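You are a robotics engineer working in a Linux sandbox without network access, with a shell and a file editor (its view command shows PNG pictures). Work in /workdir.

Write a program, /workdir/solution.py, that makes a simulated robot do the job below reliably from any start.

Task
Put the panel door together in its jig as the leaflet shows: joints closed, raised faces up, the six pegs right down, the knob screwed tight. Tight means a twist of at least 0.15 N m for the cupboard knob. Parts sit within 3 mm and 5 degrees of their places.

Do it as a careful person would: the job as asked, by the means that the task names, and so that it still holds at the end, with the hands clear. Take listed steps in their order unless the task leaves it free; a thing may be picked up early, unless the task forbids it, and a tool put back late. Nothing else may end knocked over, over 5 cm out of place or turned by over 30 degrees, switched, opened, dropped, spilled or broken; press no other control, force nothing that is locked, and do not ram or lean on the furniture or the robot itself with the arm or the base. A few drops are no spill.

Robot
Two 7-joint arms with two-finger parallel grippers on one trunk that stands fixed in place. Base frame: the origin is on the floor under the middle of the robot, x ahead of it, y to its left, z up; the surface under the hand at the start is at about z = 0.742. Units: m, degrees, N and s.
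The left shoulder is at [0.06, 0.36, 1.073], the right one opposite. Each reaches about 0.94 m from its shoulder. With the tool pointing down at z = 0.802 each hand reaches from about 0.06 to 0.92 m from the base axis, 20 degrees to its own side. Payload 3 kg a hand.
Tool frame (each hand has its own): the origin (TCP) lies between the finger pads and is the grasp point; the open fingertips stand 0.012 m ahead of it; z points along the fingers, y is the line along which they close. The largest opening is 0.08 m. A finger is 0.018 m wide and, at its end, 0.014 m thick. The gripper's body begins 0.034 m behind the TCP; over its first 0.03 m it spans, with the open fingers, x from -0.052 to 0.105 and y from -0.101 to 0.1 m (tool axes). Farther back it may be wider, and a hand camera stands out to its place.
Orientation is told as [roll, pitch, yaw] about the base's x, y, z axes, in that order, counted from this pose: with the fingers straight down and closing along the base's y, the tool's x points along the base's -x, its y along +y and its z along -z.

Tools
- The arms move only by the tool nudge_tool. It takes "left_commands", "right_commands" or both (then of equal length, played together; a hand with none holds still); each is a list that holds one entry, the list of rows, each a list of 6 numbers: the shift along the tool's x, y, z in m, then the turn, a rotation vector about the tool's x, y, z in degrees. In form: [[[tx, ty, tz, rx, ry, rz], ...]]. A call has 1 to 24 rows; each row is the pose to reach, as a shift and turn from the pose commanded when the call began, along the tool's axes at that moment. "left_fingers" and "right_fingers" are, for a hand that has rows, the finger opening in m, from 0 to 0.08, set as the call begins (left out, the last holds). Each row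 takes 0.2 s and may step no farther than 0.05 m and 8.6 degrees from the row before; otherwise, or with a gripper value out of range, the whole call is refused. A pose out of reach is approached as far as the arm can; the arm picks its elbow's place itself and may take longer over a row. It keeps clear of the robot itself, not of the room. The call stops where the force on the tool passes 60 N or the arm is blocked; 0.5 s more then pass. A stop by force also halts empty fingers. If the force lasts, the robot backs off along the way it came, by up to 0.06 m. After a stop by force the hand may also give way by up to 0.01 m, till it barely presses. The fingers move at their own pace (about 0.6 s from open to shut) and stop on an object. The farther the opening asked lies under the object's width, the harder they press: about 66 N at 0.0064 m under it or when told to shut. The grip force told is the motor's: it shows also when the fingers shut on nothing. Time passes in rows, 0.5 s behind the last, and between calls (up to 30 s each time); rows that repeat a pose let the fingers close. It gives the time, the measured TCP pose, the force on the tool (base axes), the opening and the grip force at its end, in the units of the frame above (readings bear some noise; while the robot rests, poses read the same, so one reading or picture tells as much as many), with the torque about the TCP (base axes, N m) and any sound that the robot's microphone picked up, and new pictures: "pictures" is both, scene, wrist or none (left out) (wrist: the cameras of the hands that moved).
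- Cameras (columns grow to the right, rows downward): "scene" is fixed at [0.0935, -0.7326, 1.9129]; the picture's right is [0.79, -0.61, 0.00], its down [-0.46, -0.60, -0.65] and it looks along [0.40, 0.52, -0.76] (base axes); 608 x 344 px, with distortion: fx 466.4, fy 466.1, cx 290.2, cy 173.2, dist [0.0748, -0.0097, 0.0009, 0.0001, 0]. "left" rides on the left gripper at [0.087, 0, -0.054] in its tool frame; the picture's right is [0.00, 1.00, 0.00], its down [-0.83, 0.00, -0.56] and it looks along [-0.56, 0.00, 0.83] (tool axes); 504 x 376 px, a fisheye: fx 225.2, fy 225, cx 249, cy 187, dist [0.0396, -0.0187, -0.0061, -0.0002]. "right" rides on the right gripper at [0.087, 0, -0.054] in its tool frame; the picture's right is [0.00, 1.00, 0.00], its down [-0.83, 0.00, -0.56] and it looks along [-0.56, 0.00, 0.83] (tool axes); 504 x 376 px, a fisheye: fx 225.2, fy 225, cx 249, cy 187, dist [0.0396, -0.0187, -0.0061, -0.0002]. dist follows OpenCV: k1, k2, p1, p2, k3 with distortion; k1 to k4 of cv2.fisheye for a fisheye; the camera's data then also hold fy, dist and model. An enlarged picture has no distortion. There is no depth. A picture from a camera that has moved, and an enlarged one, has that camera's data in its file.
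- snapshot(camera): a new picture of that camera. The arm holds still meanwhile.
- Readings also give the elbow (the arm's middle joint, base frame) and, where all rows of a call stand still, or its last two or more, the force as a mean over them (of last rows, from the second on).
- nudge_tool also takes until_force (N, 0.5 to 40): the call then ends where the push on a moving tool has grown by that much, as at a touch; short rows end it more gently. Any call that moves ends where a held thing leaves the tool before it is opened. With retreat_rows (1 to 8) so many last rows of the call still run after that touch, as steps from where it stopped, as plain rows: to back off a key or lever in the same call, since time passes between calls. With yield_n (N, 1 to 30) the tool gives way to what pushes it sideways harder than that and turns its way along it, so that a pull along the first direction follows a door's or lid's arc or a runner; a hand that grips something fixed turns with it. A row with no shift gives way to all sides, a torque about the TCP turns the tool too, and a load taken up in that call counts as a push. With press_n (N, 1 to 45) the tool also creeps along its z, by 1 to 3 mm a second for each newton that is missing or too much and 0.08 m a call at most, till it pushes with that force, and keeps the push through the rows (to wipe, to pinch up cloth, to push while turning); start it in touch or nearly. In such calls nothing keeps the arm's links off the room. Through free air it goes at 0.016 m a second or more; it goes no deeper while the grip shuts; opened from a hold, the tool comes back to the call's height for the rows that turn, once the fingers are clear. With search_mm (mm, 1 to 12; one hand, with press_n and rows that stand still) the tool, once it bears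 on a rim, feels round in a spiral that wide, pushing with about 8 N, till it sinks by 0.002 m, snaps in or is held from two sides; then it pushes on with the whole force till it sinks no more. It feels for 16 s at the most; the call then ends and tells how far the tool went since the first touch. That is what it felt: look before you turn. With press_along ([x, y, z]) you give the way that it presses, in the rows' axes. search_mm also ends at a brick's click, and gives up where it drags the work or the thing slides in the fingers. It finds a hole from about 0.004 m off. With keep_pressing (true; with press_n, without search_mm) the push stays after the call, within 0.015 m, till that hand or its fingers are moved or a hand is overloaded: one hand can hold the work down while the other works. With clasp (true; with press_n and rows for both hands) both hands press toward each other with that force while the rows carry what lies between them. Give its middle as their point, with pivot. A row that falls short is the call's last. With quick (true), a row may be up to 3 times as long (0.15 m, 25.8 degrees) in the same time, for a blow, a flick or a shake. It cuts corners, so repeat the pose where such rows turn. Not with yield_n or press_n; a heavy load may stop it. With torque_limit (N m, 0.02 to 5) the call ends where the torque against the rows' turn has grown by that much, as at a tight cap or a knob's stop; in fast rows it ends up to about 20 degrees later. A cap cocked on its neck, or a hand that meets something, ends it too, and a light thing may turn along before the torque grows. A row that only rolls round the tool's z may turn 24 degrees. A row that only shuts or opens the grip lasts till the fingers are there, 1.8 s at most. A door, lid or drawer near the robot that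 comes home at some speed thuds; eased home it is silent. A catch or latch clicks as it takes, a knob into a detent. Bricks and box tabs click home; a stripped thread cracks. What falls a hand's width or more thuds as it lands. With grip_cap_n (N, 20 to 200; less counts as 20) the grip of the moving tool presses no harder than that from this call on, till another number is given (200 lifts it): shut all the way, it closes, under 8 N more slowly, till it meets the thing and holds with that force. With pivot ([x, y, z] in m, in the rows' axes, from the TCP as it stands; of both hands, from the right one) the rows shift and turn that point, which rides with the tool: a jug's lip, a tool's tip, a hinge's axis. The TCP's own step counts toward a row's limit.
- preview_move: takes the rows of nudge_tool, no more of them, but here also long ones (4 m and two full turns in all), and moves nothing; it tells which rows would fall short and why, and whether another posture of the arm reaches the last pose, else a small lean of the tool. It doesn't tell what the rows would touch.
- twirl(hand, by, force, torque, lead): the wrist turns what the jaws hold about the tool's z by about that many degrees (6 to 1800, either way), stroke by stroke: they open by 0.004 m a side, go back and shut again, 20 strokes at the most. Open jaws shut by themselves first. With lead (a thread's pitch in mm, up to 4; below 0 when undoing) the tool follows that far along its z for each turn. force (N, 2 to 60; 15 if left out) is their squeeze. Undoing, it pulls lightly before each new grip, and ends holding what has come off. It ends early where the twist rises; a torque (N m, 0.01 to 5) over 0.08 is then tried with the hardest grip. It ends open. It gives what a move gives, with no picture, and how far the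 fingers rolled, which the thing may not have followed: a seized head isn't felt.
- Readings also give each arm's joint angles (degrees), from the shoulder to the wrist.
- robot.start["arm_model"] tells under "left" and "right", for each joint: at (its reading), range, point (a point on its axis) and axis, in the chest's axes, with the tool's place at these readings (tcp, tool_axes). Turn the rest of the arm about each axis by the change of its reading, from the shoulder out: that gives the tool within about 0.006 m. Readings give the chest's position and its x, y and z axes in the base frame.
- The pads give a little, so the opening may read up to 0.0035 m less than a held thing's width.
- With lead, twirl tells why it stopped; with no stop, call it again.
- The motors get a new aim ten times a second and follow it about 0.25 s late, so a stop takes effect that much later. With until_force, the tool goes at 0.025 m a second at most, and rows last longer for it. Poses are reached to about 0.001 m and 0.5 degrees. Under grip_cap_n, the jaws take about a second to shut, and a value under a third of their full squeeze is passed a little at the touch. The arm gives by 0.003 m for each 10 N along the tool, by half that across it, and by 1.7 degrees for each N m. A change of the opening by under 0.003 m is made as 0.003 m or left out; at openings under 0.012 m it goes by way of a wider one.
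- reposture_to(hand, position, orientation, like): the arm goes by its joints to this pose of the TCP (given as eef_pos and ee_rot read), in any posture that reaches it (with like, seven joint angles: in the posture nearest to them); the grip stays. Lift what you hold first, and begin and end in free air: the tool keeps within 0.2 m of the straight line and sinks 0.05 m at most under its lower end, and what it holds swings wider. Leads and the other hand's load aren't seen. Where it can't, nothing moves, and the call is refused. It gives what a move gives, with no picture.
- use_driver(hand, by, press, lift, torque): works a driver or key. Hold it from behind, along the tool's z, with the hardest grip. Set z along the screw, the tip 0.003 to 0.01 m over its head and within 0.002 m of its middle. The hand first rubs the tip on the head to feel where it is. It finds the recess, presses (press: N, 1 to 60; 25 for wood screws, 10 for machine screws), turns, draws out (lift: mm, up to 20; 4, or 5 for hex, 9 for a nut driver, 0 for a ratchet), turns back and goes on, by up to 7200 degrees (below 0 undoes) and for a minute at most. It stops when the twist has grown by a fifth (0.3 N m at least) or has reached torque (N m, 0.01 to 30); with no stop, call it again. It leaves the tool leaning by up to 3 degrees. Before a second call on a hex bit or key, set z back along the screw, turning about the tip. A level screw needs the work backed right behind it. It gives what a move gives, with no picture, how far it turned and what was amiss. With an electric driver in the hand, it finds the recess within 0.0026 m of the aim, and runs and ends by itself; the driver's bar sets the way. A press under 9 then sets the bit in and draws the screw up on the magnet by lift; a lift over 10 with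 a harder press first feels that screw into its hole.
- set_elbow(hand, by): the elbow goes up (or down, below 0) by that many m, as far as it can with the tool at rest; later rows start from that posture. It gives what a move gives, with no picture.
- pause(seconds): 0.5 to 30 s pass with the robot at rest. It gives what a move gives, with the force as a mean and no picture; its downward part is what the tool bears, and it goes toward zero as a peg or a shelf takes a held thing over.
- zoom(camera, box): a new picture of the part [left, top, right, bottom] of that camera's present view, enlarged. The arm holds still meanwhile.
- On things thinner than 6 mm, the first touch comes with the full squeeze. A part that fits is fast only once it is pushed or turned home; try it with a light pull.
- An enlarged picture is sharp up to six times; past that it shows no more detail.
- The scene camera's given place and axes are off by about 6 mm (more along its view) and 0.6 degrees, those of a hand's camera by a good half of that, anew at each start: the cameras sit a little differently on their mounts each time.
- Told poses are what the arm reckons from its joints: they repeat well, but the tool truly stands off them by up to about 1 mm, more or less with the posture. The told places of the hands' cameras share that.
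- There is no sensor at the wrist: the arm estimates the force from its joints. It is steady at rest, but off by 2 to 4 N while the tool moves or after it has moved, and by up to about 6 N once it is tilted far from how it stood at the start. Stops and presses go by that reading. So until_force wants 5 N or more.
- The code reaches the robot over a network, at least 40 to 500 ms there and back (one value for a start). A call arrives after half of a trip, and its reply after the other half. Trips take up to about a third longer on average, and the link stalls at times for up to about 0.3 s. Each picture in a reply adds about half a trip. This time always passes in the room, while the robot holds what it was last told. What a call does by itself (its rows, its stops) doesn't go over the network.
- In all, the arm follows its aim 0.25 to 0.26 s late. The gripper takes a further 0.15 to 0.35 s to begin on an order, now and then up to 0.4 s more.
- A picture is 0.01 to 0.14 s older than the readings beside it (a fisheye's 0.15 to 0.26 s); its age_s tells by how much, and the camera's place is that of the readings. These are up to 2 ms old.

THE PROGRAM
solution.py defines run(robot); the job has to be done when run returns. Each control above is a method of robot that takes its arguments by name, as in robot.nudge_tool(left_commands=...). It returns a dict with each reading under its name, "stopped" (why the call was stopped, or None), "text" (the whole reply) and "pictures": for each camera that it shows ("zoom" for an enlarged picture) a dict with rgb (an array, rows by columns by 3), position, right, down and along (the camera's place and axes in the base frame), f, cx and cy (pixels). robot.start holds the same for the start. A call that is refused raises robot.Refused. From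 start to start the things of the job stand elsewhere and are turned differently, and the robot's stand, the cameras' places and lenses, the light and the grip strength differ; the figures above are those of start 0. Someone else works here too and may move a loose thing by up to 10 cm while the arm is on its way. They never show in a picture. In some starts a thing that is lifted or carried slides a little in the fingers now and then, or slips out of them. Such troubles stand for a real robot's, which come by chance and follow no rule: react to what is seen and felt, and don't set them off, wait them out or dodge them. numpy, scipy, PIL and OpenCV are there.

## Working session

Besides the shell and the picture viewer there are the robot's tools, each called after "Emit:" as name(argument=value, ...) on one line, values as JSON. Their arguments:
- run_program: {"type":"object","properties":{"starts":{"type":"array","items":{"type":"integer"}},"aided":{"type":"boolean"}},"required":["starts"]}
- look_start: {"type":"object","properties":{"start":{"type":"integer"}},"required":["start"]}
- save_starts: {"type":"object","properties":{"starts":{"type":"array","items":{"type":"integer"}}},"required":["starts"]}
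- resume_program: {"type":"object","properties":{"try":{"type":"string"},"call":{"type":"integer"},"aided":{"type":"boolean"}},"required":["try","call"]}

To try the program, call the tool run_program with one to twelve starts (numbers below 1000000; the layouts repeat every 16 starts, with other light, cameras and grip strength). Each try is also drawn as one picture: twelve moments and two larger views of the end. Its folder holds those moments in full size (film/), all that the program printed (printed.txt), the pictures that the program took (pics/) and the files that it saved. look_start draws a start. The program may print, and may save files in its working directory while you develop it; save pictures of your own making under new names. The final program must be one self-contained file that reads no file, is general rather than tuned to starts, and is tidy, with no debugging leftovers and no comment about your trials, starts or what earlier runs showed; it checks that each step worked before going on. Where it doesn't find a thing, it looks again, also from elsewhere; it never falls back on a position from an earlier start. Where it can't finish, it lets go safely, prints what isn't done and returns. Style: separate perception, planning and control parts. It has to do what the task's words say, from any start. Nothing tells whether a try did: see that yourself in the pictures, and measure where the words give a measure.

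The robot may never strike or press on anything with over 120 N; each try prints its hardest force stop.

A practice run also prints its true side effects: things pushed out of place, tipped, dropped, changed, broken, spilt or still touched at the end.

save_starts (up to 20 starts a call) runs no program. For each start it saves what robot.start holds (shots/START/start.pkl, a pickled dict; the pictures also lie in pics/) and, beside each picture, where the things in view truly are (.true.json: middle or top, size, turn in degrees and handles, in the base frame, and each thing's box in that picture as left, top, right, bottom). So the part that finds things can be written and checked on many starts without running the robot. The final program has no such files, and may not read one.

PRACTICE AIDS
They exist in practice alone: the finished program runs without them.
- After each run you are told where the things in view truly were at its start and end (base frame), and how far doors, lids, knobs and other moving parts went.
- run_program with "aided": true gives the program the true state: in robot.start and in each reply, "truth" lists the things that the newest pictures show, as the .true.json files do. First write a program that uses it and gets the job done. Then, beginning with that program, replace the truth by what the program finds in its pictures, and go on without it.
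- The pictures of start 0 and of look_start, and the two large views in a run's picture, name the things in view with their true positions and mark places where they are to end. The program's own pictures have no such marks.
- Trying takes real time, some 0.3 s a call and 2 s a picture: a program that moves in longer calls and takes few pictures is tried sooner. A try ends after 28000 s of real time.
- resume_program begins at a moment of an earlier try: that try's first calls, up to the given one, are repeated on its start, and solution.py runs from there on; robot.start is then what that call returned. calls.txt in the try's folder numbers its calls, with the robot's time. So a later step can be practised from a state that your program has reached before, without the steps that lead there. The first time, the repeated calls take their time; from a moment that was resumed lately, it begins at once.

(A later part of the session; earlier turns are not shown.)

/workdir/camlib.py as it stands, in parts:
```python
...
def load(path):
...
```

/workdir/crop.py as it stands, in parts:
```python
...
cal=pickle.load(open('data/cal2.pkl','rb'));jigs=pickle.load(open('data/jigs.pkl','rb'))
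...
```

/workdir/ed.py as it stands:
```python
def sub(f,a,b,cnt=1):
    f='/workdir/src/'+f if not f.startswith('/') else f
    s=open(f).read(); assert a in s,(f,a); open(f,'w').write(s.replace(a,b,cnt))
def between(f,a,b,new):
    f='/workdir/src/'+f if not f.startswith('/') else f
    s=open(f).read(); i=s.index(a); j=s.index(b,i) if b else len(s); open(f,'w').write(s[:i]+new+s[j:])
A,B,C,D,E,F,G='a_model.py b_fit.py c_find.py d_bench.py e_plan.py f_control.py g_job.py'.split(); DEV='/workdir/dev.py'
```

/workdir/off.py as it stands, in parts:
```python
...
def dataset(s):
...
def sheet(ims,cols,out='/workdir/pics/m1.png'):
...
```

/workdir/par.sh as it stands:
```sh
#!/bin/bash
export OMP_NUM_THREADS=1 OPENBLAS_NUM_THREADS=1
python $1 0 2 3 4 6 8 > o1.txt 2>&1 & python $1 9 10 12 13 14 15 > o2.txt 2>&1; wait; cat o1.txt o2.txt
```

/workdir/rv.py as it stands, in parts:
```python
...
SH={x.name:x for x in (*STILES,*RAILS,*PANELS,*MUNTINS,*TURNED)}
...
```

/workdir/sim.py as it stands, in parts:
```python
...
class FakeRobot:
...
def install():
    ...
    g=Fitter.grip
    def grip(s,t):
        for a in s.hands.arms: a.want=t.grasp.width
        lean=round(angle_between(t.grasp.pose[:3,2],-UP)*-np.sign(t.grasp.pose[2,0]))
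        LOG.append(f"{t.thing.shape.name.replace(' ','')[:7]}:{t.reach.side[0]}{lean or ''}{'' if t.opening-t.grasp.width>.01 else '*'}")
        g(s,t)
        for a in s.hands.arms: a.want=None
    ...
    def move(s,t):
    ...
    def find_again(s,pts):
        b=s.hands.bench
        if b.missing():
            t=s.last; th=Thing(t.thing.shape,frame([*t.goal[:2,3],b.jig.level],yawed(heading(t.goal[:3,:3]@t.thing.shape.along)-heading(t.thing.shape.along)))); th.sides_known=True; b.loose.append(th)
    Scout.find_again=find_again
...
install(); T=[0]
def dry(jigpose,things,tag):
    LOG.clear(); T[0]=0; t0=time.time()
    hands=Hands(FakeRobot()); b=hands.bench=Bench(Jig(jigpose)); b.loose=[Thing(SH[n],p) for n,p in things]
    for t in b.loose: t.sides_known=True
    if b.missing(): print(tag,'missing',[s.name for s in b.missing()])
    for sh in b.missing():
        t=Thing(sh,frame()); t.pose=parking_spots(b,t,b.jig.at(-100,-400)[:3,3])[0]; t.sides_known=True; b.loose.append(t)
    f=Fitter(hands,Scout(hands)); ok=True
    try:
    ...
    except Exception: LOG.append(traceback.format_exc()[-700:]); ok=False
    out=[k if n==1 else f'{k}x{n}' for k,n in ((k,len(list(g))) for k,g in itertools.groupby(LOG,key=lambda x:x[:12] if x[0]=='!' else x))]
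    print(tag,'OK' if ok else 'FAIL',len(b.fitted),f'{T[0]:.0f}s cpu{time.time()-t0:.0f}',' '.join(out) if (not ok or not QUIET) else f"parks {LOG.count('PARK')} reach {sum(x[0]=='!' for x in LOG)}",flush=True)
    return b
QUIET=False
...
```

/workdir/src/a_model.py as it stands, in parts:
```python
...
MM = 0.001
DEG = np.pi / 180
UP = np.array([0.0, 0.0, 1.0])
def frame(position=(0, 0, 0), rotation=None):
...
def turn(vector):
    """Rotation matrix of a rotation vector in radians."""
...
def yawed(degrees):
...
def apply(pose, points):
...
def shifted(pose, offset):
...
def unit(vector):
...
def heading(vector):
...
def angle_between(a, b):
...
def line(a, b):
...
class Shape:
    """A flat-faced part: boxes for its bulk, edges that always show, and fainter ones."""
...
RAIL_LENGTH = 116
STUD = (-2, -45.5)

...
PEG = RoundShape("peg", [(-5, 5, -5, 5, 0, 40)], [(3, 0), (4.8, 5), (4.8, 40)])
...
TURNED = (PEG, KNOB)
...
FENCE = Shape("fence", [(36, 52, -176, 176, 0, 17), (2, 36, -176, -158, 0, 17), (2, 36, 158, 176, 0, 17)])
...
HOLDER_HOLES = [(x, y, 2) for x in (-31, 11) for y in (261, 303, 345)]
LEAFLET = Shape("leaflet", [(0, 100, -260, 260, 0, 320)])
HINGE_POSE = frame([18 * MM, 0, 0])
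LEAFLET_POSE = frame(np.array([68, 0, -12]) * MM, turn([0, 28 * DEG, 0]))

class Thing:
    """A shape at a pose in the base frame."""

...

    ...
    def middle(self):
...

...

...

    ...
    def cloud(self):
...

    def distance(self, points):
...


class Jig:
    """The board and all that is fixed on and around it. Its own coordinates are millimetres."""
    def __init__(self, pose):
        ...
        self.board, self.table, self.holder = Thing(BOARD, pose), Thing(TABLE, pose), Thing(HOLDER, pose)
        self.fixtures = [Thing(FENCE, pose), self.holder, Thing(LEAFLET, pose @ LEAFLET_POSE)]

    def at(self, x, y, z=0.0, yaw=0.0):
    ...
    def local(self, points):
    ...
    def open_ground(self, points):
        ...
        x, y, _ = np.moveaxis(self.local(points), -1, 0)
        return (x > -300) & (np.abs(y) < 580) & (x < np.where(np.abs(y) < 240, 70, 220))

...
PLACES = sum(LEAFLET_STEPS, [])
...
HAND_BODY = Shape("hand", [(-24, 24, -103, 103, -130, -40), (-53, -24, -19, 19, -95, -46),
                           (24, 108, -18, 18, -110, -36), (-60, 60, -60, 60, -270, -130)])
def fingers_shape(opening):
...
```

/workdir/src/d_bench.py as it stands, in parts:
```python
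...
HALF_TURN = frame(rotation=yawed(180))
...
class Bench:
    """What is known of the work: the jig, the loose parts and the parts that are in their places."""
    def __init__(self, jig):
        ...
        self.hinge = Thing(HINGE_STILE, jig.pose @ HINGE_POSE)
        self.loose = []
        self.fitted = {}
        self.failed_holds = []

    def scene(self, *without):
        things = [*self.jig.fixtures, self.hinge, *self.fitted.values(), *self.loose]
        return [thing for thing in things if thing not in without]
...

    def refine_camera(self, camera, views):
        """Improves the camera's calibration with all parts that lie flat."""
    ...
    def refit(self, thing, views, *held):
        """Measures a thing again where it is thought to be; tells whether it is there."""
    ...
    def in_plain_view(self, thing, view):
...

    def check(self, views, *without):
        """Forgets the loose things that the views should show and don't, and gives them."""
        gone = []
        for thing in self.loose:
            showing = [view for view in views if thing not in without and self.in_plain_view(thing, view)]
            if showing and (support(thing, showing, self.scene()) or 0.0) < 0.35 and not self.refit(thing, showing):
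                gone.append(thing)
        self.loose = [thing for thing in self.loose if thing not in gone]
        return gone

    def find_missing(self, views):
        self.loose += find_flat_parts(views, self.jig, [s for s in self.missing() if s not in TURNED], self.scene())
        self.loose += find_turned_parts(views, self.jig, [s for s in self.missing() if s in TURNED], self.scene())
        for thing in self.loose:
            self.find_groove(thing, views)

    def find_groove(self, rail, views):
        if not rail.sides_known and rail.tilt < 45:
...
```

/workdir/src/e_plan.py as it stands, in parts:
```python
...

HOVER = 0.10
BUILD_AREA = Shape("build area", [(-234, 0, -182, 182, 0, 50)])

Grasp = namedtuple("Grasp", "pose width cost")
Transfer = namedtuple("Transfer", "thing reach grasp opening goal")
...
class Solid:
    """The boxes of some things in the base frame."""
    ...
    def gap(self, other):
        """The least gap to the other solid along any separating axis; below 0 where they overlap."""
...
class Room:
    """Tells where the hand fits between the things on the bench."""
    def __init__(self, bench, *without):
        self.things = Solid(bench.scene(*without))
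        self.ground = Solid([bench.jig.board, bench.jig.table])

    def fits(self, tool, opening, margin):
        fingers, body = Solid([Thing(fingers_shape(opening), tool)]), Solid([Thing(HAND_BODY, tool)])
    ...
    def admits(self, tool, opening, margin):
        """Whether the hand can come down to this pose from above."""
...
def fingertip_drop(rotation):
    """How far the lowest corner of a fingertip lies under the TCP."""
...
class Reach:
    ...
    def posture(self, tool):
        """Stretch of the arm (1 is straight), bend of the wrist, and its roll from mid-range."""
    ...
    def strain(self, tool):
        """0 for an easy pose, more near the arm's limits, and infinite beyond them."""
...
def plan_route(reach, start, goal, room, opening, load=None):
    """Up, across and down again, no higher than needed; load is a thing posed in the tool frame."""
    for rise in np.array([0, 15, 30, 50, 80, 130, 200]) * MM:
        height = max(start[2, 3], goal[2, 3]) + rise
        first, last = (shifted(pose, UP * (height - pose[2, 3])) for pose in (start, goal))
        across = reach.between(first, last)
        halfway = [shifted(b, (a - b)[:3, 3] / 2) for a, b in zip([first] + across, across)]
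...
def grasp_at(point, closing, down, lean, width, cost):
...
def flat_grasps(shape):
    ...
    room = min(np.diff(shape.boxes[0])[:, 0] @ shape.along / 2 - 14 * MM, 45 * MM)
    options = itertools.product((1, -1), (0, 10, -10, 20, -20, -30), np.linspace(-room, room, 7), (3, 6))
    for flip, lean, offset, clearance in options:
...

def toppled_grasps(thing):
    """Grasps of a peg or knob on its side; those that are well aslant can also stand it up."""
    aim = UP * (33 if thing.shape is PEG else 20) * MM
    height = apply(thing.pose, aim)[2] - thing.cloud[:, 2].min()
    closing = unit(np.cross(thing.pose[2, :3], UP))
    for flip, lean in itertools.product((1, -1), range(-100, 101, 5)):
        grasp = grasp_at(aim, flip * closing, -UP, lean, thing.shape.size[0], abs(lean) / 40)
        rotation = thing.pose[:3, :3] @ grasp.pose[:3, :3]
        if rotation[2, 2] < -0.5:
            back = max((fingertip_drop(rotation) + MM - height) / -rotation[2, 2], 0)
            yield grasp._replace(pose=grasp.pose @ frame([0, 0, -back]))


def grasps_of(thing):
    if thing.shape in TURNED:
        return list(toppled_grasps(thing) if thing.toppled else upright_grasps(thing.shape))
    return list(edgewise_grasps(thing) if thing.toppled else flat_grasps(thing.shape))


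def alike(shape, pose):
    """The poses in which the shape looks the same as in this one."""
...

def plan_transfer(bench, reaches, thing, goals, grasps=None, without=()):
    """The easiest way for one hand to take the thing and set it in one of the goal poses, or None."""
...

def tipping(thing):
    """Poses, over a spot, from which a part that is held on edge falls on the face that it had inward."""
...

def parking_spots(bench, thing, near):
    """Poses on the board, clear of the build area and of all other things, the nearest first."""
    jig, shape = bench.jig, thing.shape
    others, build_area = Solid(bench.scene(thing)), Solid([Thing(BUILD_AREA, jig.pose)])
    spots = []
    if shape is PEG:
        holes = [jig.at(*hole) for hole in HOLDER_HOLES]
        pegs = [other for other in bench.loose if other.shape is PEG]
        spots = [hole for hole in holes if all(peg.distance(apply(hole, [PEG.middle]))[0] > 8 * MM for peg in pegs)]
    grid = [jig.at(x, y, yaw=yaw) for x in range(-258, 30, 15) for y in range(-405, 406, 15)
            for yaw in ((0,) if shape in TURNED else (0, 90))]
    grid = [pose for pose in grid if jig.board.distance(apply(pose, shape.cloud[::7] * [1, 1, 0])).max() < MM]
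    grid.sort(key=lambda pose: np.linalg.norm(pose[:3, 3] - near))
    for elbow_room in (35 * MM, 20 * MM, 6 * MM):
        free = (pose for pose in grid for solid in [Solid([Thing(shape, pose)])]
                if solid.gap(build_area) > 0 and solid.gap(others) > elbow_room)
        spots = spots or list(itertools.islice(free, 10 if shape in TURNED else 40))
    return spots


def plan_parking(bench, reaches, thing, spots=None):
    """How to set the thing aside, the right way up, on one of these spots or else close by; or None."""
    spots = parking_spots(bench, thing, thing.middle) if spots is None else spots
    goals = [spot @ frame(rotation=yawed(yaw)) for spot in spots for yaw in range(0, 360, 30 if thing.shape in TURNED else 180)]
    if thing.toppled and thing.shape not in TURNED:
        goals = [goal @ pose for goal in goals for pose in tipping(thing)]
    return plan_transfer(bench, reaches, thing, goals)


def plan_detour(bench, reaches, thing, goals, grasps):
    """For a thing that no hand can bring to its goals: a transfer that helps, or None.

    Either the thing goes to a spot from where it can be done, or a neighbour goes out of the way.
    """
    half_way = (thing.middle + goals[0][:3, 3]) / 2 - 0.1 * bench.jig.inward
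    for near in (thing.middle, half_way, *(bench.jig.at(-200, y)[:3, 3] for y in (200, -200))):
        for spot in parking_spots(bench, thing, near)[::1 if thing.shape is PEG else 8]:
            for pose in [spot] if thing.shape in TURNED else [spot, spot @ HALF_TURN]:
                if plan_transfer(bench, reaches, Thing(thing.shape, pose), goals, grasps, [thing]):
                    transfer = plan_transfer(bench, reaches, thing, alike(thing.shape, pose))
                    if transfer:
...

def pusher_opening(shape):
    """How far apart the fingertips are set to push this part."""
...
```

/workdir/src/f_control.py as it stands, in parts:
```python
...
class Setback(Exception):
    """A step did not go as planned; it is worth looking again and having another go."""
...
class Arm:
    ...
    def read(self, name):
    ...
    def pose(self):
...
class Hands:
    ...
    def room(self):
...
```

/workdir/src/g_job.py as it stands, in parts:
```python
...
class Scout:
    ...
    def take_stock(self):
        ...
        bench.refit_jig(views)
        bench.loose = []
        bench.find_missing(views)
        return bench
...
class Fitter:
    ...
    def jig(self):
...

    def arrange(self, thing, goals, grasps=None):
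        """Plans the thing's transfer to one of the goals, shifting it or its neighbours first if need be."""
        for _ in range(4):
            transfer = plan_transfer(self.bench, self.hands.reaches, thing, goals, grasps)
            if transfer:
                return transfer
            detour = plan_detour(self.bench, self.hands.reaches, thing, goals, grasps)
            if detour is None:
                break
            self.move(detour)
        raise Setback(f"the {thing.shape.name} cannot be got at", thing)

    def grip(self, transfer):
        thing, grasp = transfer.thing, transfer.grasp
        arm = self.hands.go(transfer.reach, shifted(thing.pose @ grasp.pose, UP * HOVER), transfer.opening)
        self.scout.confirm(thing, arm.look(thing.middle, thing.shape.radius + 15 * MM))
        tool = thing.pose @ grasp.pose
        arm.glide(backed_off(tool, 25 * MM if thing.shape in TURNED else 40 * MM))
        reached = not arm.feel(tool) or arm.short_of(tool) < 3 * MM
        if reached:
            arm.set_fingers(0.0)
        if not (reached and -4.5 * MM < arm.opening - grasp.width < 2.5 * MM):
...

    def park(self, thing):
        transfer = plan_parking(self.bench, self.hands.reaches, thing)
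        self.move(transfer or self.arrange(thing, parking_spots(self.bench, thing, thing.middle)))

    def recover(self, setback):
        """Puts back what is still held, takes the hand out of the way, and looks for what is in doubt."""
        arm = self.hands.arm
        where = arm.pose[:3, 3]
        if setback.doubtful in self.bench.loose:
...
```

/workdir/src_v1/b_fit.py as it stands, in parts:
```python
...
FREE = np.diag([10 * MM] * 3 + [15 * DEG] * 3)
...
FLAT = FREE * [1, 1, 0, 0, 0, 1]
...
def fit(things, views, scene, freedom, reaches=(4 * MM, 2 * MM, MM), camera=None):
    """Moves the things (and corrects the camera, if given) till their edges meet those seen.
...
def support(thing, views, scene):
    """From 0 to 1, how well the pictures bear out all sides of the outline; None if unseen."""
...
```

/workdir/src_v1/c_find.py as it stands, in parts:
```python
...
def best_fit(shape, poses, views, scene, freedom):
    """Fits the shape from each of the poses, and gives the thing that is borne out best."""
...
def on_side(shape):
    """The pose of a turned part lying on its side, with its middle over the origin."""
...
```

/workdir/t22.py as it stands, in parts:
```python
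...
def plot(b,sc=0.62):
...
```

View /workdir/pics/m1.png

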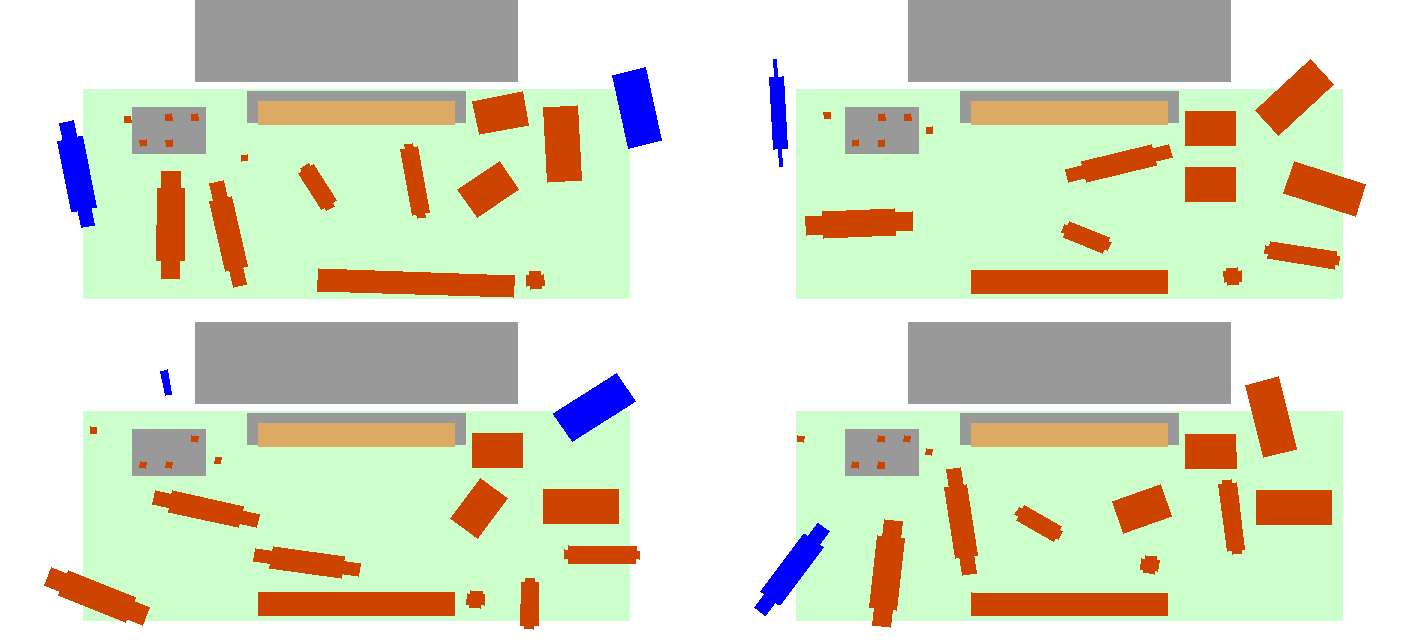

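```bash
cd /workdir && cat > t23.py <<'E'
exec(open('rv.py').read())
def bench(s):
    J,th=pickle.load(open(f'data/bench{s}.pkl','rb')); b=Bench(Jig(J)); b.loose=[Thing(SH[n],p) for n,p in th]; return b
b=bench(13); t=[t for t in b.loose if t.toppled][0]; room=Room(b,t)
sp=parking_spots(b,t,t.middle); print(len(sp),b.jig.local(sp[0][:3,3]))
g=grasps_of(t)[0]
for p in tipping(t):
    tool=sp[0]@p@g.pose; op=g.width+.007
    fingers, body = Solid([Thing(fingers_shape(op), tool)]), Solid([Thing(HAND_BODY, tool)])
    print(b.jig.local(tool[:3,3]),tool[:3,2],[x.gap(y)/MM for x in (fingers,body) for y in (room.things,room.ground)],RS[0].posture(tool))
b=bench(15); t=[t for t in b.loose if t.tilt>1][0]; room=Room(b,t); print(t.pose[:3,3],t.pose[2,:3])
for g in grasps_of(t)[::2]:
    tool=t.pose@g.pose
    if RS[1].posture(tool)[0]<1: print(g.pose[:3,3]/MM,round(angle_between(g.pose[:3,2],-UP)*-np.sign(g.pose[2,0])),np.array(RS[1].posture(tool)).round(3).tolist(),room.admits(tool,g.width+.007,.0015))
E
python t23.py; cat > t24.py <<'E'
exec(open('crop.py').read())
SHEET=Shape("sheet",[(0,100,-210,210,0,305)],[line((0,y,12),(0,y,200)) for y in (-210,210)])
for s in map(int,sys.argv[1:]):
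    d,cams,V,T=dataset(s)
    for h in cams: cams[h].correction=cal[s,h]
    vs=[v for v in V if v.tag.startswith('survey')]; j=Jig(jigs[s]); t0=time.time()
    ys=np.arange(-90,91,2); sc=np.array([support(Thing(SHEET,j.pose@LEAFLET_POSE@frame([0,y*MM,0])),[v for v in vs if v.fisheye],[]) or 0 for y in ys])
    t=Thing(SHEET,j.pose@LEAFLET_POSE@frame([0,ys[sc.argmax()]*MM,0])); fit([t],vs,[],FLAT,(8*MM,5*MM,3*MM,2*MM,MM))
    print(s,[(ys[i],round(sc[i],2)) for i in np.argsort(-sc)[:5]].__repr__().replace('np.int64','').replace('np.float64',''),j.local(t.pose[:3,3]),round(heading(t.pose[:3,1])-heading(j.leftward),1),support(t,vs,[]),round(time.time()-t0))
E
./par.sh t24.py
```

```text
10 [-243.  345.    0.]
[-239.32  345.     34.51] [ 0.62 -0.03 -0.79] [np.float64(33.979336869155176), np.float64(7.802748414634839), np.float64(80.76943746593004), np.float64(26.88992615386354)] (np.float64(0.4276611280681016), np.float64(-34.012500021294386), np.float64(-65.49710312586998))
[-239.32  345.     40.51] [ 0.62 -0.03 -0.79] [np.float64(38.70188410388817), np.float64(13.802748413634845), np.float64(85.49397940979524), np.float64(31.61446809775148)] (np.float64(0.4231833570246902), np.float64(-33.23829913444488), np.float64(-65.11901570181324))
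[-239.32  345.     46.51] [ 0.62 -0.03 -0.79] [np.float64(43.42443133862114), np.float64(19.802748412634852), np.float64(90.21852135366045), np.float64(36.33901004163936)] (np.float64(0.41882051764639494), np.float64(-32.43633674292682), np.float64(-64.75407594865183))
[-239.32  345.     52.51] [ 0.62 -0.03 -0.79] [np.float64(48.14697857335413), np.float64(25.802748411634852), np.float64(94.94306329752564), np.float64(41.063551985527305)] (np.float64(0.4145764120718512), np.float64(-31.606636705043943), np.float64(-64.40163791284812))
[ 0.84 -0.27  0.75] [-0.21  0.14  0.97]
[ 0.   15.   17.35] 20 [0.997, 83.392, -108.397] False
[ 0.   30.   17.35] 20 [0.988, 79.816, -109.302] False
[ 0.   45.   17.35] 20 [0.979, 77.711, -110.221] False
[ 0.   15.   17.35] -20 [0.997, 83.392, 71.603] False
[ 0.   30.   17.35] -20 [0.988, 79.816, 70.698] False
[ 0.   45.   17.35] -20 [0.979, 77.711, 69.779] False
[  0.   -15.    17.89] -30 [0.994, 75.929, 70.281] True
[ 0.    0.   17.89] -30 [0.985, 73.128, 69.429] False
[ 0.   15.   17.89] -30 [0.976, 71.354, 68.565] False
[ 0.   30.   17.89] -30 [0.968, 70.06, 67.69] False
[ 0.   45.   17.89] -30 [0.96, 69.071, 66.804] False
0 [((2), (0.27)), ((-4), (0.22)), ((-6), (0.19)), ((4), (0.17)), ((-14), (0.15))] [ 80.06  -0.02 -12.  ] 0.0 0.5030483129728742 1
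2 [((34), (0.22)), ((36), (0.21)), ((28), (0.2)), ((26), (0.16)), ((30), (0.16))] [ 75.64  34.52 -12.  ] -0.2 0.591497971099245 1
3 [((-4), (0.25)), ((2), (0.25)), ((8), (0.17)), ((10), (0.17)), ((-2), (0.16))] [ 79.57   0.07 -12.  ] 0.2 0.773898408887018 1
4 [((-6), (0.26)), ((2), (0.25)), ((-12), (0.2)), ((-14), (0.18)), ((-8), (0.16))] [ 79.56  -0.86 -12.  ] 0.2 0.5393647623281399 1
6 [((2), (0.24)), ((-12), (0.17)), ((-10), (0.17)), ((12), (0.15)), ((-4), (0.14))] [ 79.42   0.07 -12.  ] -0.1 0.7307368693679845 1
8 [((-46), (0.37)), ((-44), (0.2)), ((-52), (0.18)), ((-50), (0.17)), ((-42), (0.16))] [ 73.2  -44.81 -12.  ] 0.4 0.533518367239397 1
9 [((-70), (0.19)), ((-60), (0.17)), ((-72), (0.16)), ((-68), (0.13)), ((-66), (0.12))] [ 77.6  -67.13 -12.  ] -1.0 0.4510664656846667 1
10 [((-54), (0.34)), ((-64), (0.17)), ((-52), (0.16)), ((-62), (0.16)), ((-46), (0.15))] [ 77.15 -53.59 -12.  ] 1.2 0.4564254947169487 1
12 [((54), (0.21)), ((62), (0.19)), ((64), (0.14)), ((56), (0.12)), ((52), (0.11))] [ 79.06  61.77 -12.  ] 1.1 0.6877689307588848 1
13 [((-4), (0.24)), ((4), (0.22)), ((-14), (0.15)), ((-6), (0.14)), ((-12), (0.14))] [ 80.71   0.4  -12.  ] 0.0 0.5647732071039346 1
14 [((-4), (0.22)), ((-6), (0.18)), ((4), (0.17)), ((14), (0.17)), ((-10), (0.17))] [ 79.3    0.69 -12.  ] -0.0 0.5893185951373978 1
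15 [((4), (0.27)), ((-4), (0.19)), ((14), (0.19)), ((12), (0.18)), ((-6), (0.16))] [ 79.88   1.27 -12.  ] -0.1 0.5588403801440522 1
```

```bash
cd /workdir && cat > t24.py <<'E'
exec(open('crop.py').read())
Y={0:0,2:34.5,3:0,4:0,6:0,8:-45,9:-67,10:-54,12:62,13:0,14:0,15:0}
for s in map(int,sys.argv[1:]):
    d,cams,V,T=dataset(s)
    for h in cams: cams[h].correction=cal[s,h]
    vs=[v for v in V if v.fisheye]; j=Jig(jigs[s]); out=[]
    for w in (209,210,211,212):
        SHEET=Shape("sheet",[(0,1,-w,w,0,305)],[line((0,y,12),(0,y,280)) for y in (-w,w)])
        t=Thing(SHEET,j.pose@frame([.011,0,0])@LEAFLET_POSE@frame([0,Y[s]*MM,0])); fit([t],vs,[],FREE*[1,1,0,0,.1,.1],(8*MM,5*MM,3*MM,2*MM,MM))
        out.append((support(t,vs,[]),w,j.local(t.pose[:3,3]),round(t.tilt,1),round(heading(t.pose[:3,1])-heading(j.leftward),1)))
    print(s,*max(out,key=lambda o:o[0]))
E
./par.sh t24.py
```

```text
0 0.5869011063771364 211 [78.45 -0.65 -9.24] 30.1 0.1
2 0.5392633442794673 210 [73.77 34.75 -9.68] 29.8 -0.2
3 0.7479338949646093 210 [77.68 -0.17 -9.02] 30.3 0.2
4 0.6598778175131077 211 [78.99 -0.31 -9.06] 30.3 -0.0
6 0.6903040273166761 210 [77.97  0.19 -9.82] 29.7 -0.0
8 0.5285668365587798 210 [ 71.5  -44.51  -9.19] 30.2 0.4
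9 0.4907037099480499 211 [ 75.72 -66.82  -9.68] 29.8 -0.9
10 0.6247642055163569 211 [ 77.75 -52.74  -9.03] 30.3 1.0
12 0.6828547823119115 210 [76.93 61.52 -9.85] 29.7 1.3
13 0.5502585984701776 210 [77.76 -0.13 -9.19] 30.2 0.1
14 0.5904267967030721 209 [77.01  0.1  -9.41] 30.0 0.1
15 0.4913285050268977 210 [78.09  1.44 -9.36] 30.0 -0.4
```

```bash
cd /workdir && python - <<'E'
exec(open('ed.py').read())
sub(A,'STUD = (-2, -45.5)','STUD = (-2, -45)')
between(A,'LEAFLET = Shape(','class Thing','''LEAFLET = Shape("leaflet", [(0, 100, -210, 210, 0, 310)], [line((0, y, 12), (0, y, 280)) for y in (-210, 210)])
LEAFLET_BOUNDS = Shape("room for the leaflet", [(-8, 100, -300, 300, 0, 320)])
HINGE_POSE = frame([18 * MM, 0, 0])
LEAFLET_POSE = frame(np.array([76, 0, -12]) * MM, turn([0, 30 * DEG, 0]))


''')
sub(A,'[Thing(FENCE, pose), self.holder, Thing(LEAFLET, pose @ LEAFLET_POSE)]','[Thing(FENCE, pose), self.holder]')
sub(A,'np.abs(y) < 240, 70, 220','np.abs(y) < 160, 70, 220')
sub(D,'''        self.loose = []
        self.fitted''','''        self.leaflet = Thing(LEAFLET_BOUNDS, jig.pose @ LEAFLET_POSE)
        self.loose = []
        self.fitted''')
sub(D,'''        self.failed_holds = []
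''','''        self.failed_holds = []
        self.searched = []
''')
sub(D,'[*self.jig.fixtures, self.hinge,','[*self.jig.fixtures, self.leaflet, self.hinge,')
sub(D,'''    def refine_camera(''','''    def find_leaflet(self, views):
        poses = [self.jig.at(0, y) @ LEAFLET_POSE for y in sorted(range(-96, 97, 12), key=abs)]
        leaflet = best_fit(LEAFLET, poses, [view for view in views if view.fisheye], [], FLAT)
        if leaflet.score > 0.4:
            self.leaflet = leaflet

    def refine_camera(''')
between(D,'    def check(self','    def find_missing','''    def check(self, views, *without):
        """Forgets the loose things that the views should show and don't, and gives them.

        A thing that was missed once, and then found at the same spot, is only hard to see.
        """
        gone = []
        for thing in self.loose:
            if thing not in without and all(np.linalg.norm(thing.middle - spot) > 5 * MM for spot in self.searched):
                showing = [view for view in views if self.in_plain_view(thing, view)]
                score = support(thing, showing, self.scene())
                if score is not None and score < 0.3 and not self.refit(thing, showing) and thing.score < 0.3:
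                    gone.append(thing)
        self.loose = [thing for thing in self.loose if thing not in gone]
        self.searched += [thing.middle for thing in gone]
        return gone

''')
sub(G,'''        bench.loose = []
        bench.find_missing(views)''','''        bench.find_leaflet(views)
        bench.loose = []
        bench.find_missing(views)''')
between(E,'def parking_spots','def pusher_opening','''def parking_spots(bench, thing, near):
    """Lists of free poses outside the build area: the roomiest list first, and in each the nearest pose."""
    jig, shape = bench.jig, thing.shape
    others, build_area = Solid(bench.scene(thing)), Solid([Thing(BUILD_AREA, jig.pose)])
    if shape is PEG:
        pegs = [other for other in bench.loose if other.shape is PEG]
        holes = [jig.at(*hole) for hole in HOLDER_HOLES]
        yield [hole for hole in holes if all(peg.distance(apply(hole, [PEG.middle]))[0] > 8 * MM for peg in pegs)]
    foot = np.array(list(itertools.product(*shape.boxes[0]))) * [0.8, 0.8, 0]
    grid = [jig.at(x, y, yaw=yaw) for x in range(-256, 30, 22) for y in range(-418, 419, 22)
            for yaw in ((0,) if shape in TURNED else (0, 45, 90, 135))]
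    grid = [pose for pose in grid if jig.board.distance(apply(pose, foot)).max() < MM]
    grid.sort(key=lambda pose: np.linalg.norm(pose[:3, 3] - near))
    solids = [Solid([Thing(shape, pose)]) for pose in grid]
    gaps = [solid.gap(others) if solid.gap(build_area) > 0 else 0.0 for solid in solids]
    for elbow_room in (35 * MM, 20 * MM, 6 * MM):
        free = [pose for pose, gap in zip(grid, gaps) if gap > elbow_room]
        yield free[:12] + free[12::1 + len(free) // 20]


def plan_parking(bench, reaches, thing):
    """How to set the thing aside, the right way up; or None."""
    for spots in parking_spots(bench, thing, thing.middle):
        goals = [spot @ frame(rotation=yawed(yaw)) for spot in spots for yaw in range(0, 360, 45 if thing.shape in TURNED else 180)]
        if thing.toppled and thing.shape not in TURNED:
            goals = [goal @ pose for goal in goals for pose in tipping(thing)]
        transfer = plan_transfer(bench, reaches, thing, goals)
        if transfer:
            return transfer
    return None


def plan_relay(bench, reaches, thing, goals, grasps):
    """How to bring the thing to a spot from where it can be taken to one of the goals; or None."""
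    for spots in parking_spots(bench, thing, (thing.middle + bench.jig.at(-250, 0)[:3, 3]) / 2):
        poses = spots if thing.shape in TURNED or thing.shape.reversible else spots + [spot @ HALF_TURN for spot in spots]
        for pose in poses:
            transfer = plan_transfer(bench, reaches, thing, alike(thing.shape, pose))
            if transfer and plan_transfer(bench, reaches, Thing(thing.shape, pose), goals, grasps, [thing]):
                return transfer
    return None


def plan_clearing(bench, reaches, thing):
    """How to set aside the nearest neighbour of a thing that is hemmed in; or None."""
    gaps = {other: Solid([other]).gap(Solid([thing])) for other in bench.loose if other is not thing}
    transfers = (plan_parking(bench, reaches, other) for other in sorted(gaps, key=gaps.get) if gaps[other] < 60 * MM)
    return next(filter(None, transfers), None)


''')
between(E,'def plan_transfer','def tipping','''def holds(bench, reaches, thing, grasps, room, spare):
    """The ways to take the thing with this much to spare beside it: (cost, reach, grasp)."""
    for reach, grasp in itertools.product(reaches, grasps_of(thing) if grasps is None else grasps):
        tool = thing.pose @ grasp.pose
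        cost = grasp.cost + reach.strain(tool) + np.linalg.norm(tool[:3, 3] - reach.shoulder)
        cost += sum(2 * np.exp(-np.square((tool - hold) * [3, 3, 3, 60]).sum()) for hold in bench.failed_holds)
        if cost < np.inf and room.admits(tool, grasp.width + 2 * spare, 0.5 * spare):
            yield cost, reach, grasp


def hemmed_in(bench, reaches, thing):
    return not any(holds(bench, reaches, thing, None, Room(bench, thing), SPARES[-1]))


def plan_transfer(bench, reaches, thing, goals, grasps=None, without=()):
    """The easiest way for one hand to take the thing and set it in one of the goal poses, or None."""
    room = Room(bench, thing, *without)
    for spare in SPARES:
        options = []
        for (cost, reach, grasp), goal in itertools.product(holds(bench, reaches, thing, grasps, room, spare), goals):
            change = (goal - thing.pose) @ grasp.pose
            cost += 3 * np.linalg.norm(change[:3, 3]) + 0.2 * np.linalg.norm(change[:3, 0]) + 10 * goal[2, 3]
            options.append((cost, Transfer(thing, reach, grasp, grasp.width + 2 * spare, goal)))
        least, best = np.inf, None
        for cost, transfer in sorted(options, key=lambda option: option[0]):
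            if cost < least:
                target = transfer.goal @ transfer.grasp.pose
                cost += transfer.reach.strain(target)
                if cost < least and room.admits(target, transfer.opening, 0.5 * spare):
                    least, best = cost, transfer
        if best:
            return best
    return None


''')
sub(E,'HOVER = 0.10\n','HOVER = 0.10\nSPARES = (7 * MM, 3.5 * MM)\n')
sub(E,'(0, 10, -10, 20, -20, -30), np.linspace','(0, 10, -10, 20, -20, -30, -40), np.linspace')
between(G,'    def arrange(','    def grip(','''    def arrange(self, thing, goals, grasps=None):
        """Plans the thing's transfer to one of the goals, shifting it or its neighbours first if need be."""
        for _ in range(4):
            task = self.bench, self.hands.reaches, thing
            transfer = plan_transfer(*task, goals, grasps)
            if transfer:
                return transfer
            relay = not hemmed_in(*task) and plan_relay(*task, goals, grasps)
            if relay:
                self.move(relay)
            else:
                self.make_room(thing)
        raise Setback(f"the {thing.shape.name} cannot be brought to its place", thing)

    def make_room(self, thing):
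        transfer = plan_clearing(self.bench, self.hands.reaches, thing)
        if transfer is None:
            raise Setback(f"the {thing.shape.name} cannot be got at", thing)
        self.move(transfer)

''')
between(G,'    def park(','    def recover(','''    def park(self, thing):
        transfer = plan_parking(self.bench, self.hands.reaches, thing)
        if transfer:
            self.move(transfer)
        else:
            self.make_room(thing)

''')
sub('/workdir/sim.py',"t.pose=parking_spots(b,t,b.jig.at(-100,-400)[:3,3])[0]","t.pose=sum(parking_spots(b,t,b.jig.at(-100,-400)[:3,3]),[])[0]")
sub('/workdir/sim.py',"def dry(jigpose,things,tag):","LY={0:0,2:34.5,3:0,4:0,6:0,8:-45,9:-67,10:-54,12:62,13:0,14:0,15:0}\ndef dry(jigpose,things,tag,ly=None):")
sub('/workdir/sim.py',"    for t in b.loose: t.sides_known=True\n","    for t in b.loose: t.sides_known=True\n    b.leaflet=Thing(LEAFLET,b.jig.at(0,LY[tag] if ly is None else ly)@LEAFLET_POSE)\n")
sub('/workdir/sim.py',"key=lambda x:x[:12] if x[0]=='!' else x","key=lambda x:x")
E
./par.sh sim.py
```

```text
0 OK 17 537s cpu16 lockrai:l endrail:l PARK longmun:r PARK shortpa:l endrail:l shortpa:l longpan:r longmun:r shortmu:r shortpa:r longpan:r knobsti:l peg:l10 peg:lx5 knob:r
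2 OK 17 547s cpu15 PARK shortmu:l endrail:l lockrai:l PARK shortpa:l PARK knob:l endrail:l longpan:r shortpa:l10 longmun:r10 shortmu:l longpan:r20 shortpa:l knobsti:l peg:l10 peg:lx5 knob:l
3 OK 17 581s cpu13 endrail:l lockrai:l PARK shortmu:r PARK knob:r endrail:l10 longpan:r shortpa:r10 longmun:r shortmu:r10 shortpa:r10 longpan:r-20 knobsti:l peg:l-40 peg:l20x2 peg:lx3 knob:r
4 OK 17 520s cpu15 PARK peg:l endrail:l lockrai:l PARK shortmu:l endrail:l longpan:r shortpa:r shortmu:l longmun:r shortpa:r longpan:r knobsti:l peg:lx6 knob:r
6 OK 17 547s cpu14 endrail:l lockrai:l PARK shortmu:l endrail:l shortpa:r longpan:r shortmu:l longmun:r shortpa:r longpan:r knobsti:l-40 peg:lx5 peg:l40 knob:r
8 OK 17 538s cpu17 PARK knobsti:l endrail:l PARK shortmu:l lockrai:l endrail:l shortpa:r !reach right 0.995 106 -69x2 longpan:r shortmu:l longmun:r shortpa:r longpan:r knobsti:l peg:l10 peg:lx5 knob:r
9 OK 17 508s cpu14 endrail:l PARK knobsti:r lockrai:l endrail:l shortpa:r longpan:r shortmu:r longmun:r shortpa:r longpan:r knobsti:r-40 peg:l20 peg:lx5 knob:r
10 OK 17 513s cpu13 endrail:l lockrai:l PARK shortmu:r-10 endrail:l longpan:r shortpa:r !reach right 0.996 104 -67 !reach right 1.007 111 -67x2 shortmu:r longmun:r shortpa:r longpan:r knobsti:l !reach right 0.995 112 -63 !reach right 1.007 119 -64x2 peg:l20 peg:lx5 knob:r
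12 OK 17 591s cpu17 PARK shortmu:l lockrai:l PARK peg:l endrail:l PARK shortpa:r PARK longmun:r endrail:l longpan:r shortpa:r !reach right 0.998 100 -69x2 longmun:r shortmu:l shortpa:r !reach right 0.998 100 -69x2 longpan:r knobsti:r peg:l20 peg:lx5 knob:r
13 OK 17 533s cpu15 endrail:r PARK endrail:lx2 PARK shortmu:l lockrai:l shortpa:r !reach right 1.006 111 -68x2 longpan:r shortmu:l !reach right 1.002 120 -64x2 longmun:r shortpa:r longpan:r knobsti:l !reach right 1.002 120 -64x2 peg:l20 peg:lx5 knob:r
14 missing ['long muntin']
14 OK 17 488s cpu15 endrail:l lockrai:l PARK shortpa:l endrail:l longpan:r shortpa:l shortmu:r longmun:r shortpa:r longpan:r knobsti:l peg:lx6 knob:r
15 FAIL 15 516s cpu15 PARK endrail:lx2 lockrai:l PARK shortpa:r endrail:l shortpa:r longpan:r longmun:r shortmu:r shortpa:r longpan:r-40 knobsti:l !reach right 0.996 107 -66x2 peg:l20 peg:lx4 SETBACK the peg cannot be got at
```

```bash
cd /workdir && python - <<'E'
exec(open('ed.py').read())
between(E,'    for rise in np.array([0, 15','        across = reach','''    lowest = min(max(start[2, 3], goal[2, 3]), room.headroom if room else np.inf)
    for rise in np.array([0, 15, 30, 50, 80, 130, 200]) * MM:
        height = lowest + rise
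        first, last = (shifted(pose, UP * max(height - pose[2, 3], 0)) for pose in (start, goal))
''')
sub(E,'''        self.ground = Solid([bench.jig.board, bench.jig.table])
''','''        self.ground = Solid([bench.jig.board, bench.jig.table])
        self.headroom = bench.jig.level + 0.14
''')
between(E,'def toppled_grasps','def grasps_of','''def toppled_grasps(thing):
    """Grasps of a peg or knob on its side; those that are well aslant can also stand it up."""
    shape, up = thing.shape, thing.pose[2, :3]
    across = unit(np.cross(up, UP))
    aim = UP * (33 if shape is PEG else 20) * MM
    grasps = [grasp_at(aim, flip * across, -UP, lean, shape.size[0], abs(lean) / 40)
              for flip in (1, -1) for lean in range(-100, 101, 5)]
    if shape is PEG:
        grasps += [grasp_at(shape.middle + across * offset * MM, flip * UP, -up, 0, shape.height, 3 + abs(offset) / 5)
                   for flip in (1, -1) for offset in (0, 3, -3, 6, -6)]
    for grasp in grasps:
        tool = thing.pose @ grasp.pose
        if tool[2, 2] < -0.5:
            too_low = fingertip_drop(tool[:3, :3]) + MM - (tool[2, 3] - thing.cloud[:, 2].min())
            yield grasp._replace(pose=grasp.pose @ frame([0, 0, min(too_low / tool[2, 2], 0)]))


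''')
between(E,'        poses = spots if thing.shape in TURNED or','            transfer = plan_transfer(bench, reaches, thing, alike','''        for spot, way in itertools.product(spots, ways):
            pose = spot @ way
''')
sub(E,'''    for spots in parking_spots(bench, thing, (thing.middle + bench''','''    ways = [frame()] if thing.shape in TURNED or thing.shape.reversible else [frame(), HALF_TURN]
    if thing.toppled:
        lying = shifted(thing.pose, -np.array([*thing.middle[:2], thing.cloud[:, 2].min()]))
        ways += [frame(rotation=yawed(yaw)) @ lying for yaw in range(0, 360, 45)]
    for spots in parking_spots(bench, thing, (thing.middle + bench''')
sub(E,'''            transfer = plan_transfer(bench, reaches, thing, alike(thing.shape, pose))
            if transfer and plan_transfer(bench, reaches, Thing(thing.shape, pose), goals, grasps, [thing]):
''','''            if there.toppled and bench.jig.holder.distance(there.cloud).min() < 20 * MM:
                continue
            transfer = plan_transfer(bench, reaches, thing, alike(thing.shape, there.pose))
            if transfer and plan_transfer(bench, reaches, there, goals, grasps, [thing]):
''')
sub(E,"            pose = spot @ way\n","            there = Thing(thing.shape, spot @ way)\n")
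sub('/workdir/sim.py',"th.sides_known=True; b.loose.append(th)","th.sides_known=True; b.loose.append(t.thing if th.shape in TURNED else th)")
E
cat > sim2.py <<'E'
exec(open('/workdir/sim.py').read())
for s in map(int,sys.argv[1:]):
  for k in range(3):
    rng=np.random.default_rng(s*100+k)
    J,th=pickle.load(open(f'data/bench{s}.pkl','rb')); b=Bench(Jig(J)); b.loose=[Thing(SH[n],p) for n,p in th]; b.leaflet=Thing(LEAFLET,b.jig.at(0,LY[s])@LEAFLET_POSE)
    moved=0
    while moved<(0 if k==0 and s==15 else 5):
        t=b.loose[rng.integers(len(b.loose))]
        if t.tilt>1 or abs(t.pose[2,3]-b.jig.level)>.001: continue
        a=rng.uniform(0,7); u=Thing(t.shape,shifted(t.pose,rng.uniform(.04,.1)*np.array([np.cos(a),np.sin(a),0])))
        if t.shape in TURNED and rng.random()<.6: u.pose=frame(u.pose[:3,3],yawed(rng.uniform(0,360)))@on_side(t.shape)
        if b.jig.board.distance(u.middle[None]*[1,1,0]+UP*b.jig.level)[0]<1e-4 and Solid([u]).gap(Solid(b.scene(t)))>.003: t.pose=u.pose; moved+=1
    b=dry(J,[(t.shape.name,t.pose) for t in b.loose],f'{s}.{k}',LY[s]) if not globals().update(QUIET=True) else 0
    if len(b.fitted)<17: pickle.dump((b.jig.pose,b.leaflet.pose,[(t.shape.name,t.pose) for t in b.loose],{PLACES.index(p):(t.shape.name,t.pose) for p,t in b.fitted.items()}),open(f'data/fail{s}_{k}.pkl','wb'))
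E
rm -f data/fail*; timeout 570 ./par.sh sim2.py | sed 's/\(FAIL [0-9]* [0-9]*s cpu[0-9]*\).*\(.\{110\}\)$/\1 ... \2/'
```

```text
0.0 OK 17 527s cpu17 parks 2 reach 0
0.1 OK 17 552s cpu16 parks 3 reach 0
0.2 FAIL 1 352s cpu292 ... drail:l PARK endrail:l PARK endrail:l PARK endrail:l PARK endrail:l PARK endrail:l PARK endrail:l SETBACK loop
2.0 OK 17 530s cpu21 parks 3 reach 0
2.1 OK 17 516s cpu15 parks 3 reach 0
2.2 OK 17 533s cpu15 parks 3 reach 0
3.0 OK 17 546s cpu14 parks 2 reach 0
3.1 OK 17 549s cpu13 parks 2 reach 0
3.2 OK 17 553s cpu14 parks 2 reach 0
4.0 OK 17 516s cpu15 parks 2 reach 0
4.1 OK 17 506s cpu16 parks 2 reach 0
4.2 OK 17 539s cpu19 parks 5 reach 0
6.0 FAIL 4 146s cpu6 PARK knobsti:l endrail:l lockrai:l endrail:l shortpa:r SETBACK the short muntin cannot be got at
6.1 OK 17 582s cpu18 parks 4 reach 0
6.2 OK 17 512s cpu14 parks 1 reach 0
8.0 OK 17 532s cpu16 parks 2 reach 0
8.1 OK 17 512s cpu16 parks 2 reach 0
8.2 OK 17 515s cpu14 parks 2 reach 0
9.0 OK 17 511s cpu18 parks 2 reach 0
9.1 OK 17 512s cpu15 parks 2 reach 0
9.2 OK 17 522s cpu17 parks 2 reach 0
10.0 OK 17 503s cpu15 parks 2 reach 0
10.1 OK 17 494s cpu15 parks 2 reach 0
10.2 FAIL 4 194s cpu11 ...  shortpa:r PARK shortpa:r PARK shortpa:r PARK shortpa:r SETBACK the short panel cannot be brought to its place
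12.0 OK 17 582s cpu19 parks 5 reach 0
12.1 OK 17 567s cpu20 parks 4 reach 0
12.2 OK 17 591s cpu18 parks 5 reach 0
13.0 OK 17 511s cpu16 parks 2 reach 0
13.1 OK 17 548s cpu17 parks 4 reach 0
13.2 OK 17 525s cpu17 parks 3 reach 0
14.0 missing ['long muntin']
14.0 OK 17 467s cpu15 parks 1 reach 0
14.1 missing ['long muntin']
14.1 OK 17 517s cpu17 parks 3 reach 0
14.2 missing ['long muntin']
14.2 FAIL 3 180s cpu19 ... K shortpa:l PARK shortmu:r PARK shortmu:r PARK shortmu:r SETBACK the long panel cannot be brought to its place
15.0 OK 17 553s cpu16 parks 3 reach 0
15.1 OK 17 531s cpu16 parks 2 reach 0
15.2 OK 17 552s cpu17 parks 3 reach 0
```

```bash
cd /workdir && cat > t25.py <<'E'
exec(open('t22.py').read())
ims=[]
for f in sorted(glob.glob('data/fail*')):
    J,Lf,th,fi=pickle.load(open(f,'rb')); b=Bench(Jig(J)); b.loose=[Thing(SH[n],p) for n,p in th]; b.jig.fixtures.append(Thing(LEAFLET,Lf)); b.fitted={PLACES[i]:Thing(SH[n],p) for i,(n,p) in fi.items()}; ims.append(plot(b,.5)); print(f)
sheet(ims,2)
E
python t25.py
```

```text
data/fail0_2.pkl
data/fail10_2.pkl
data/fail14_2.pkl
data/fail6_0.pkl
```

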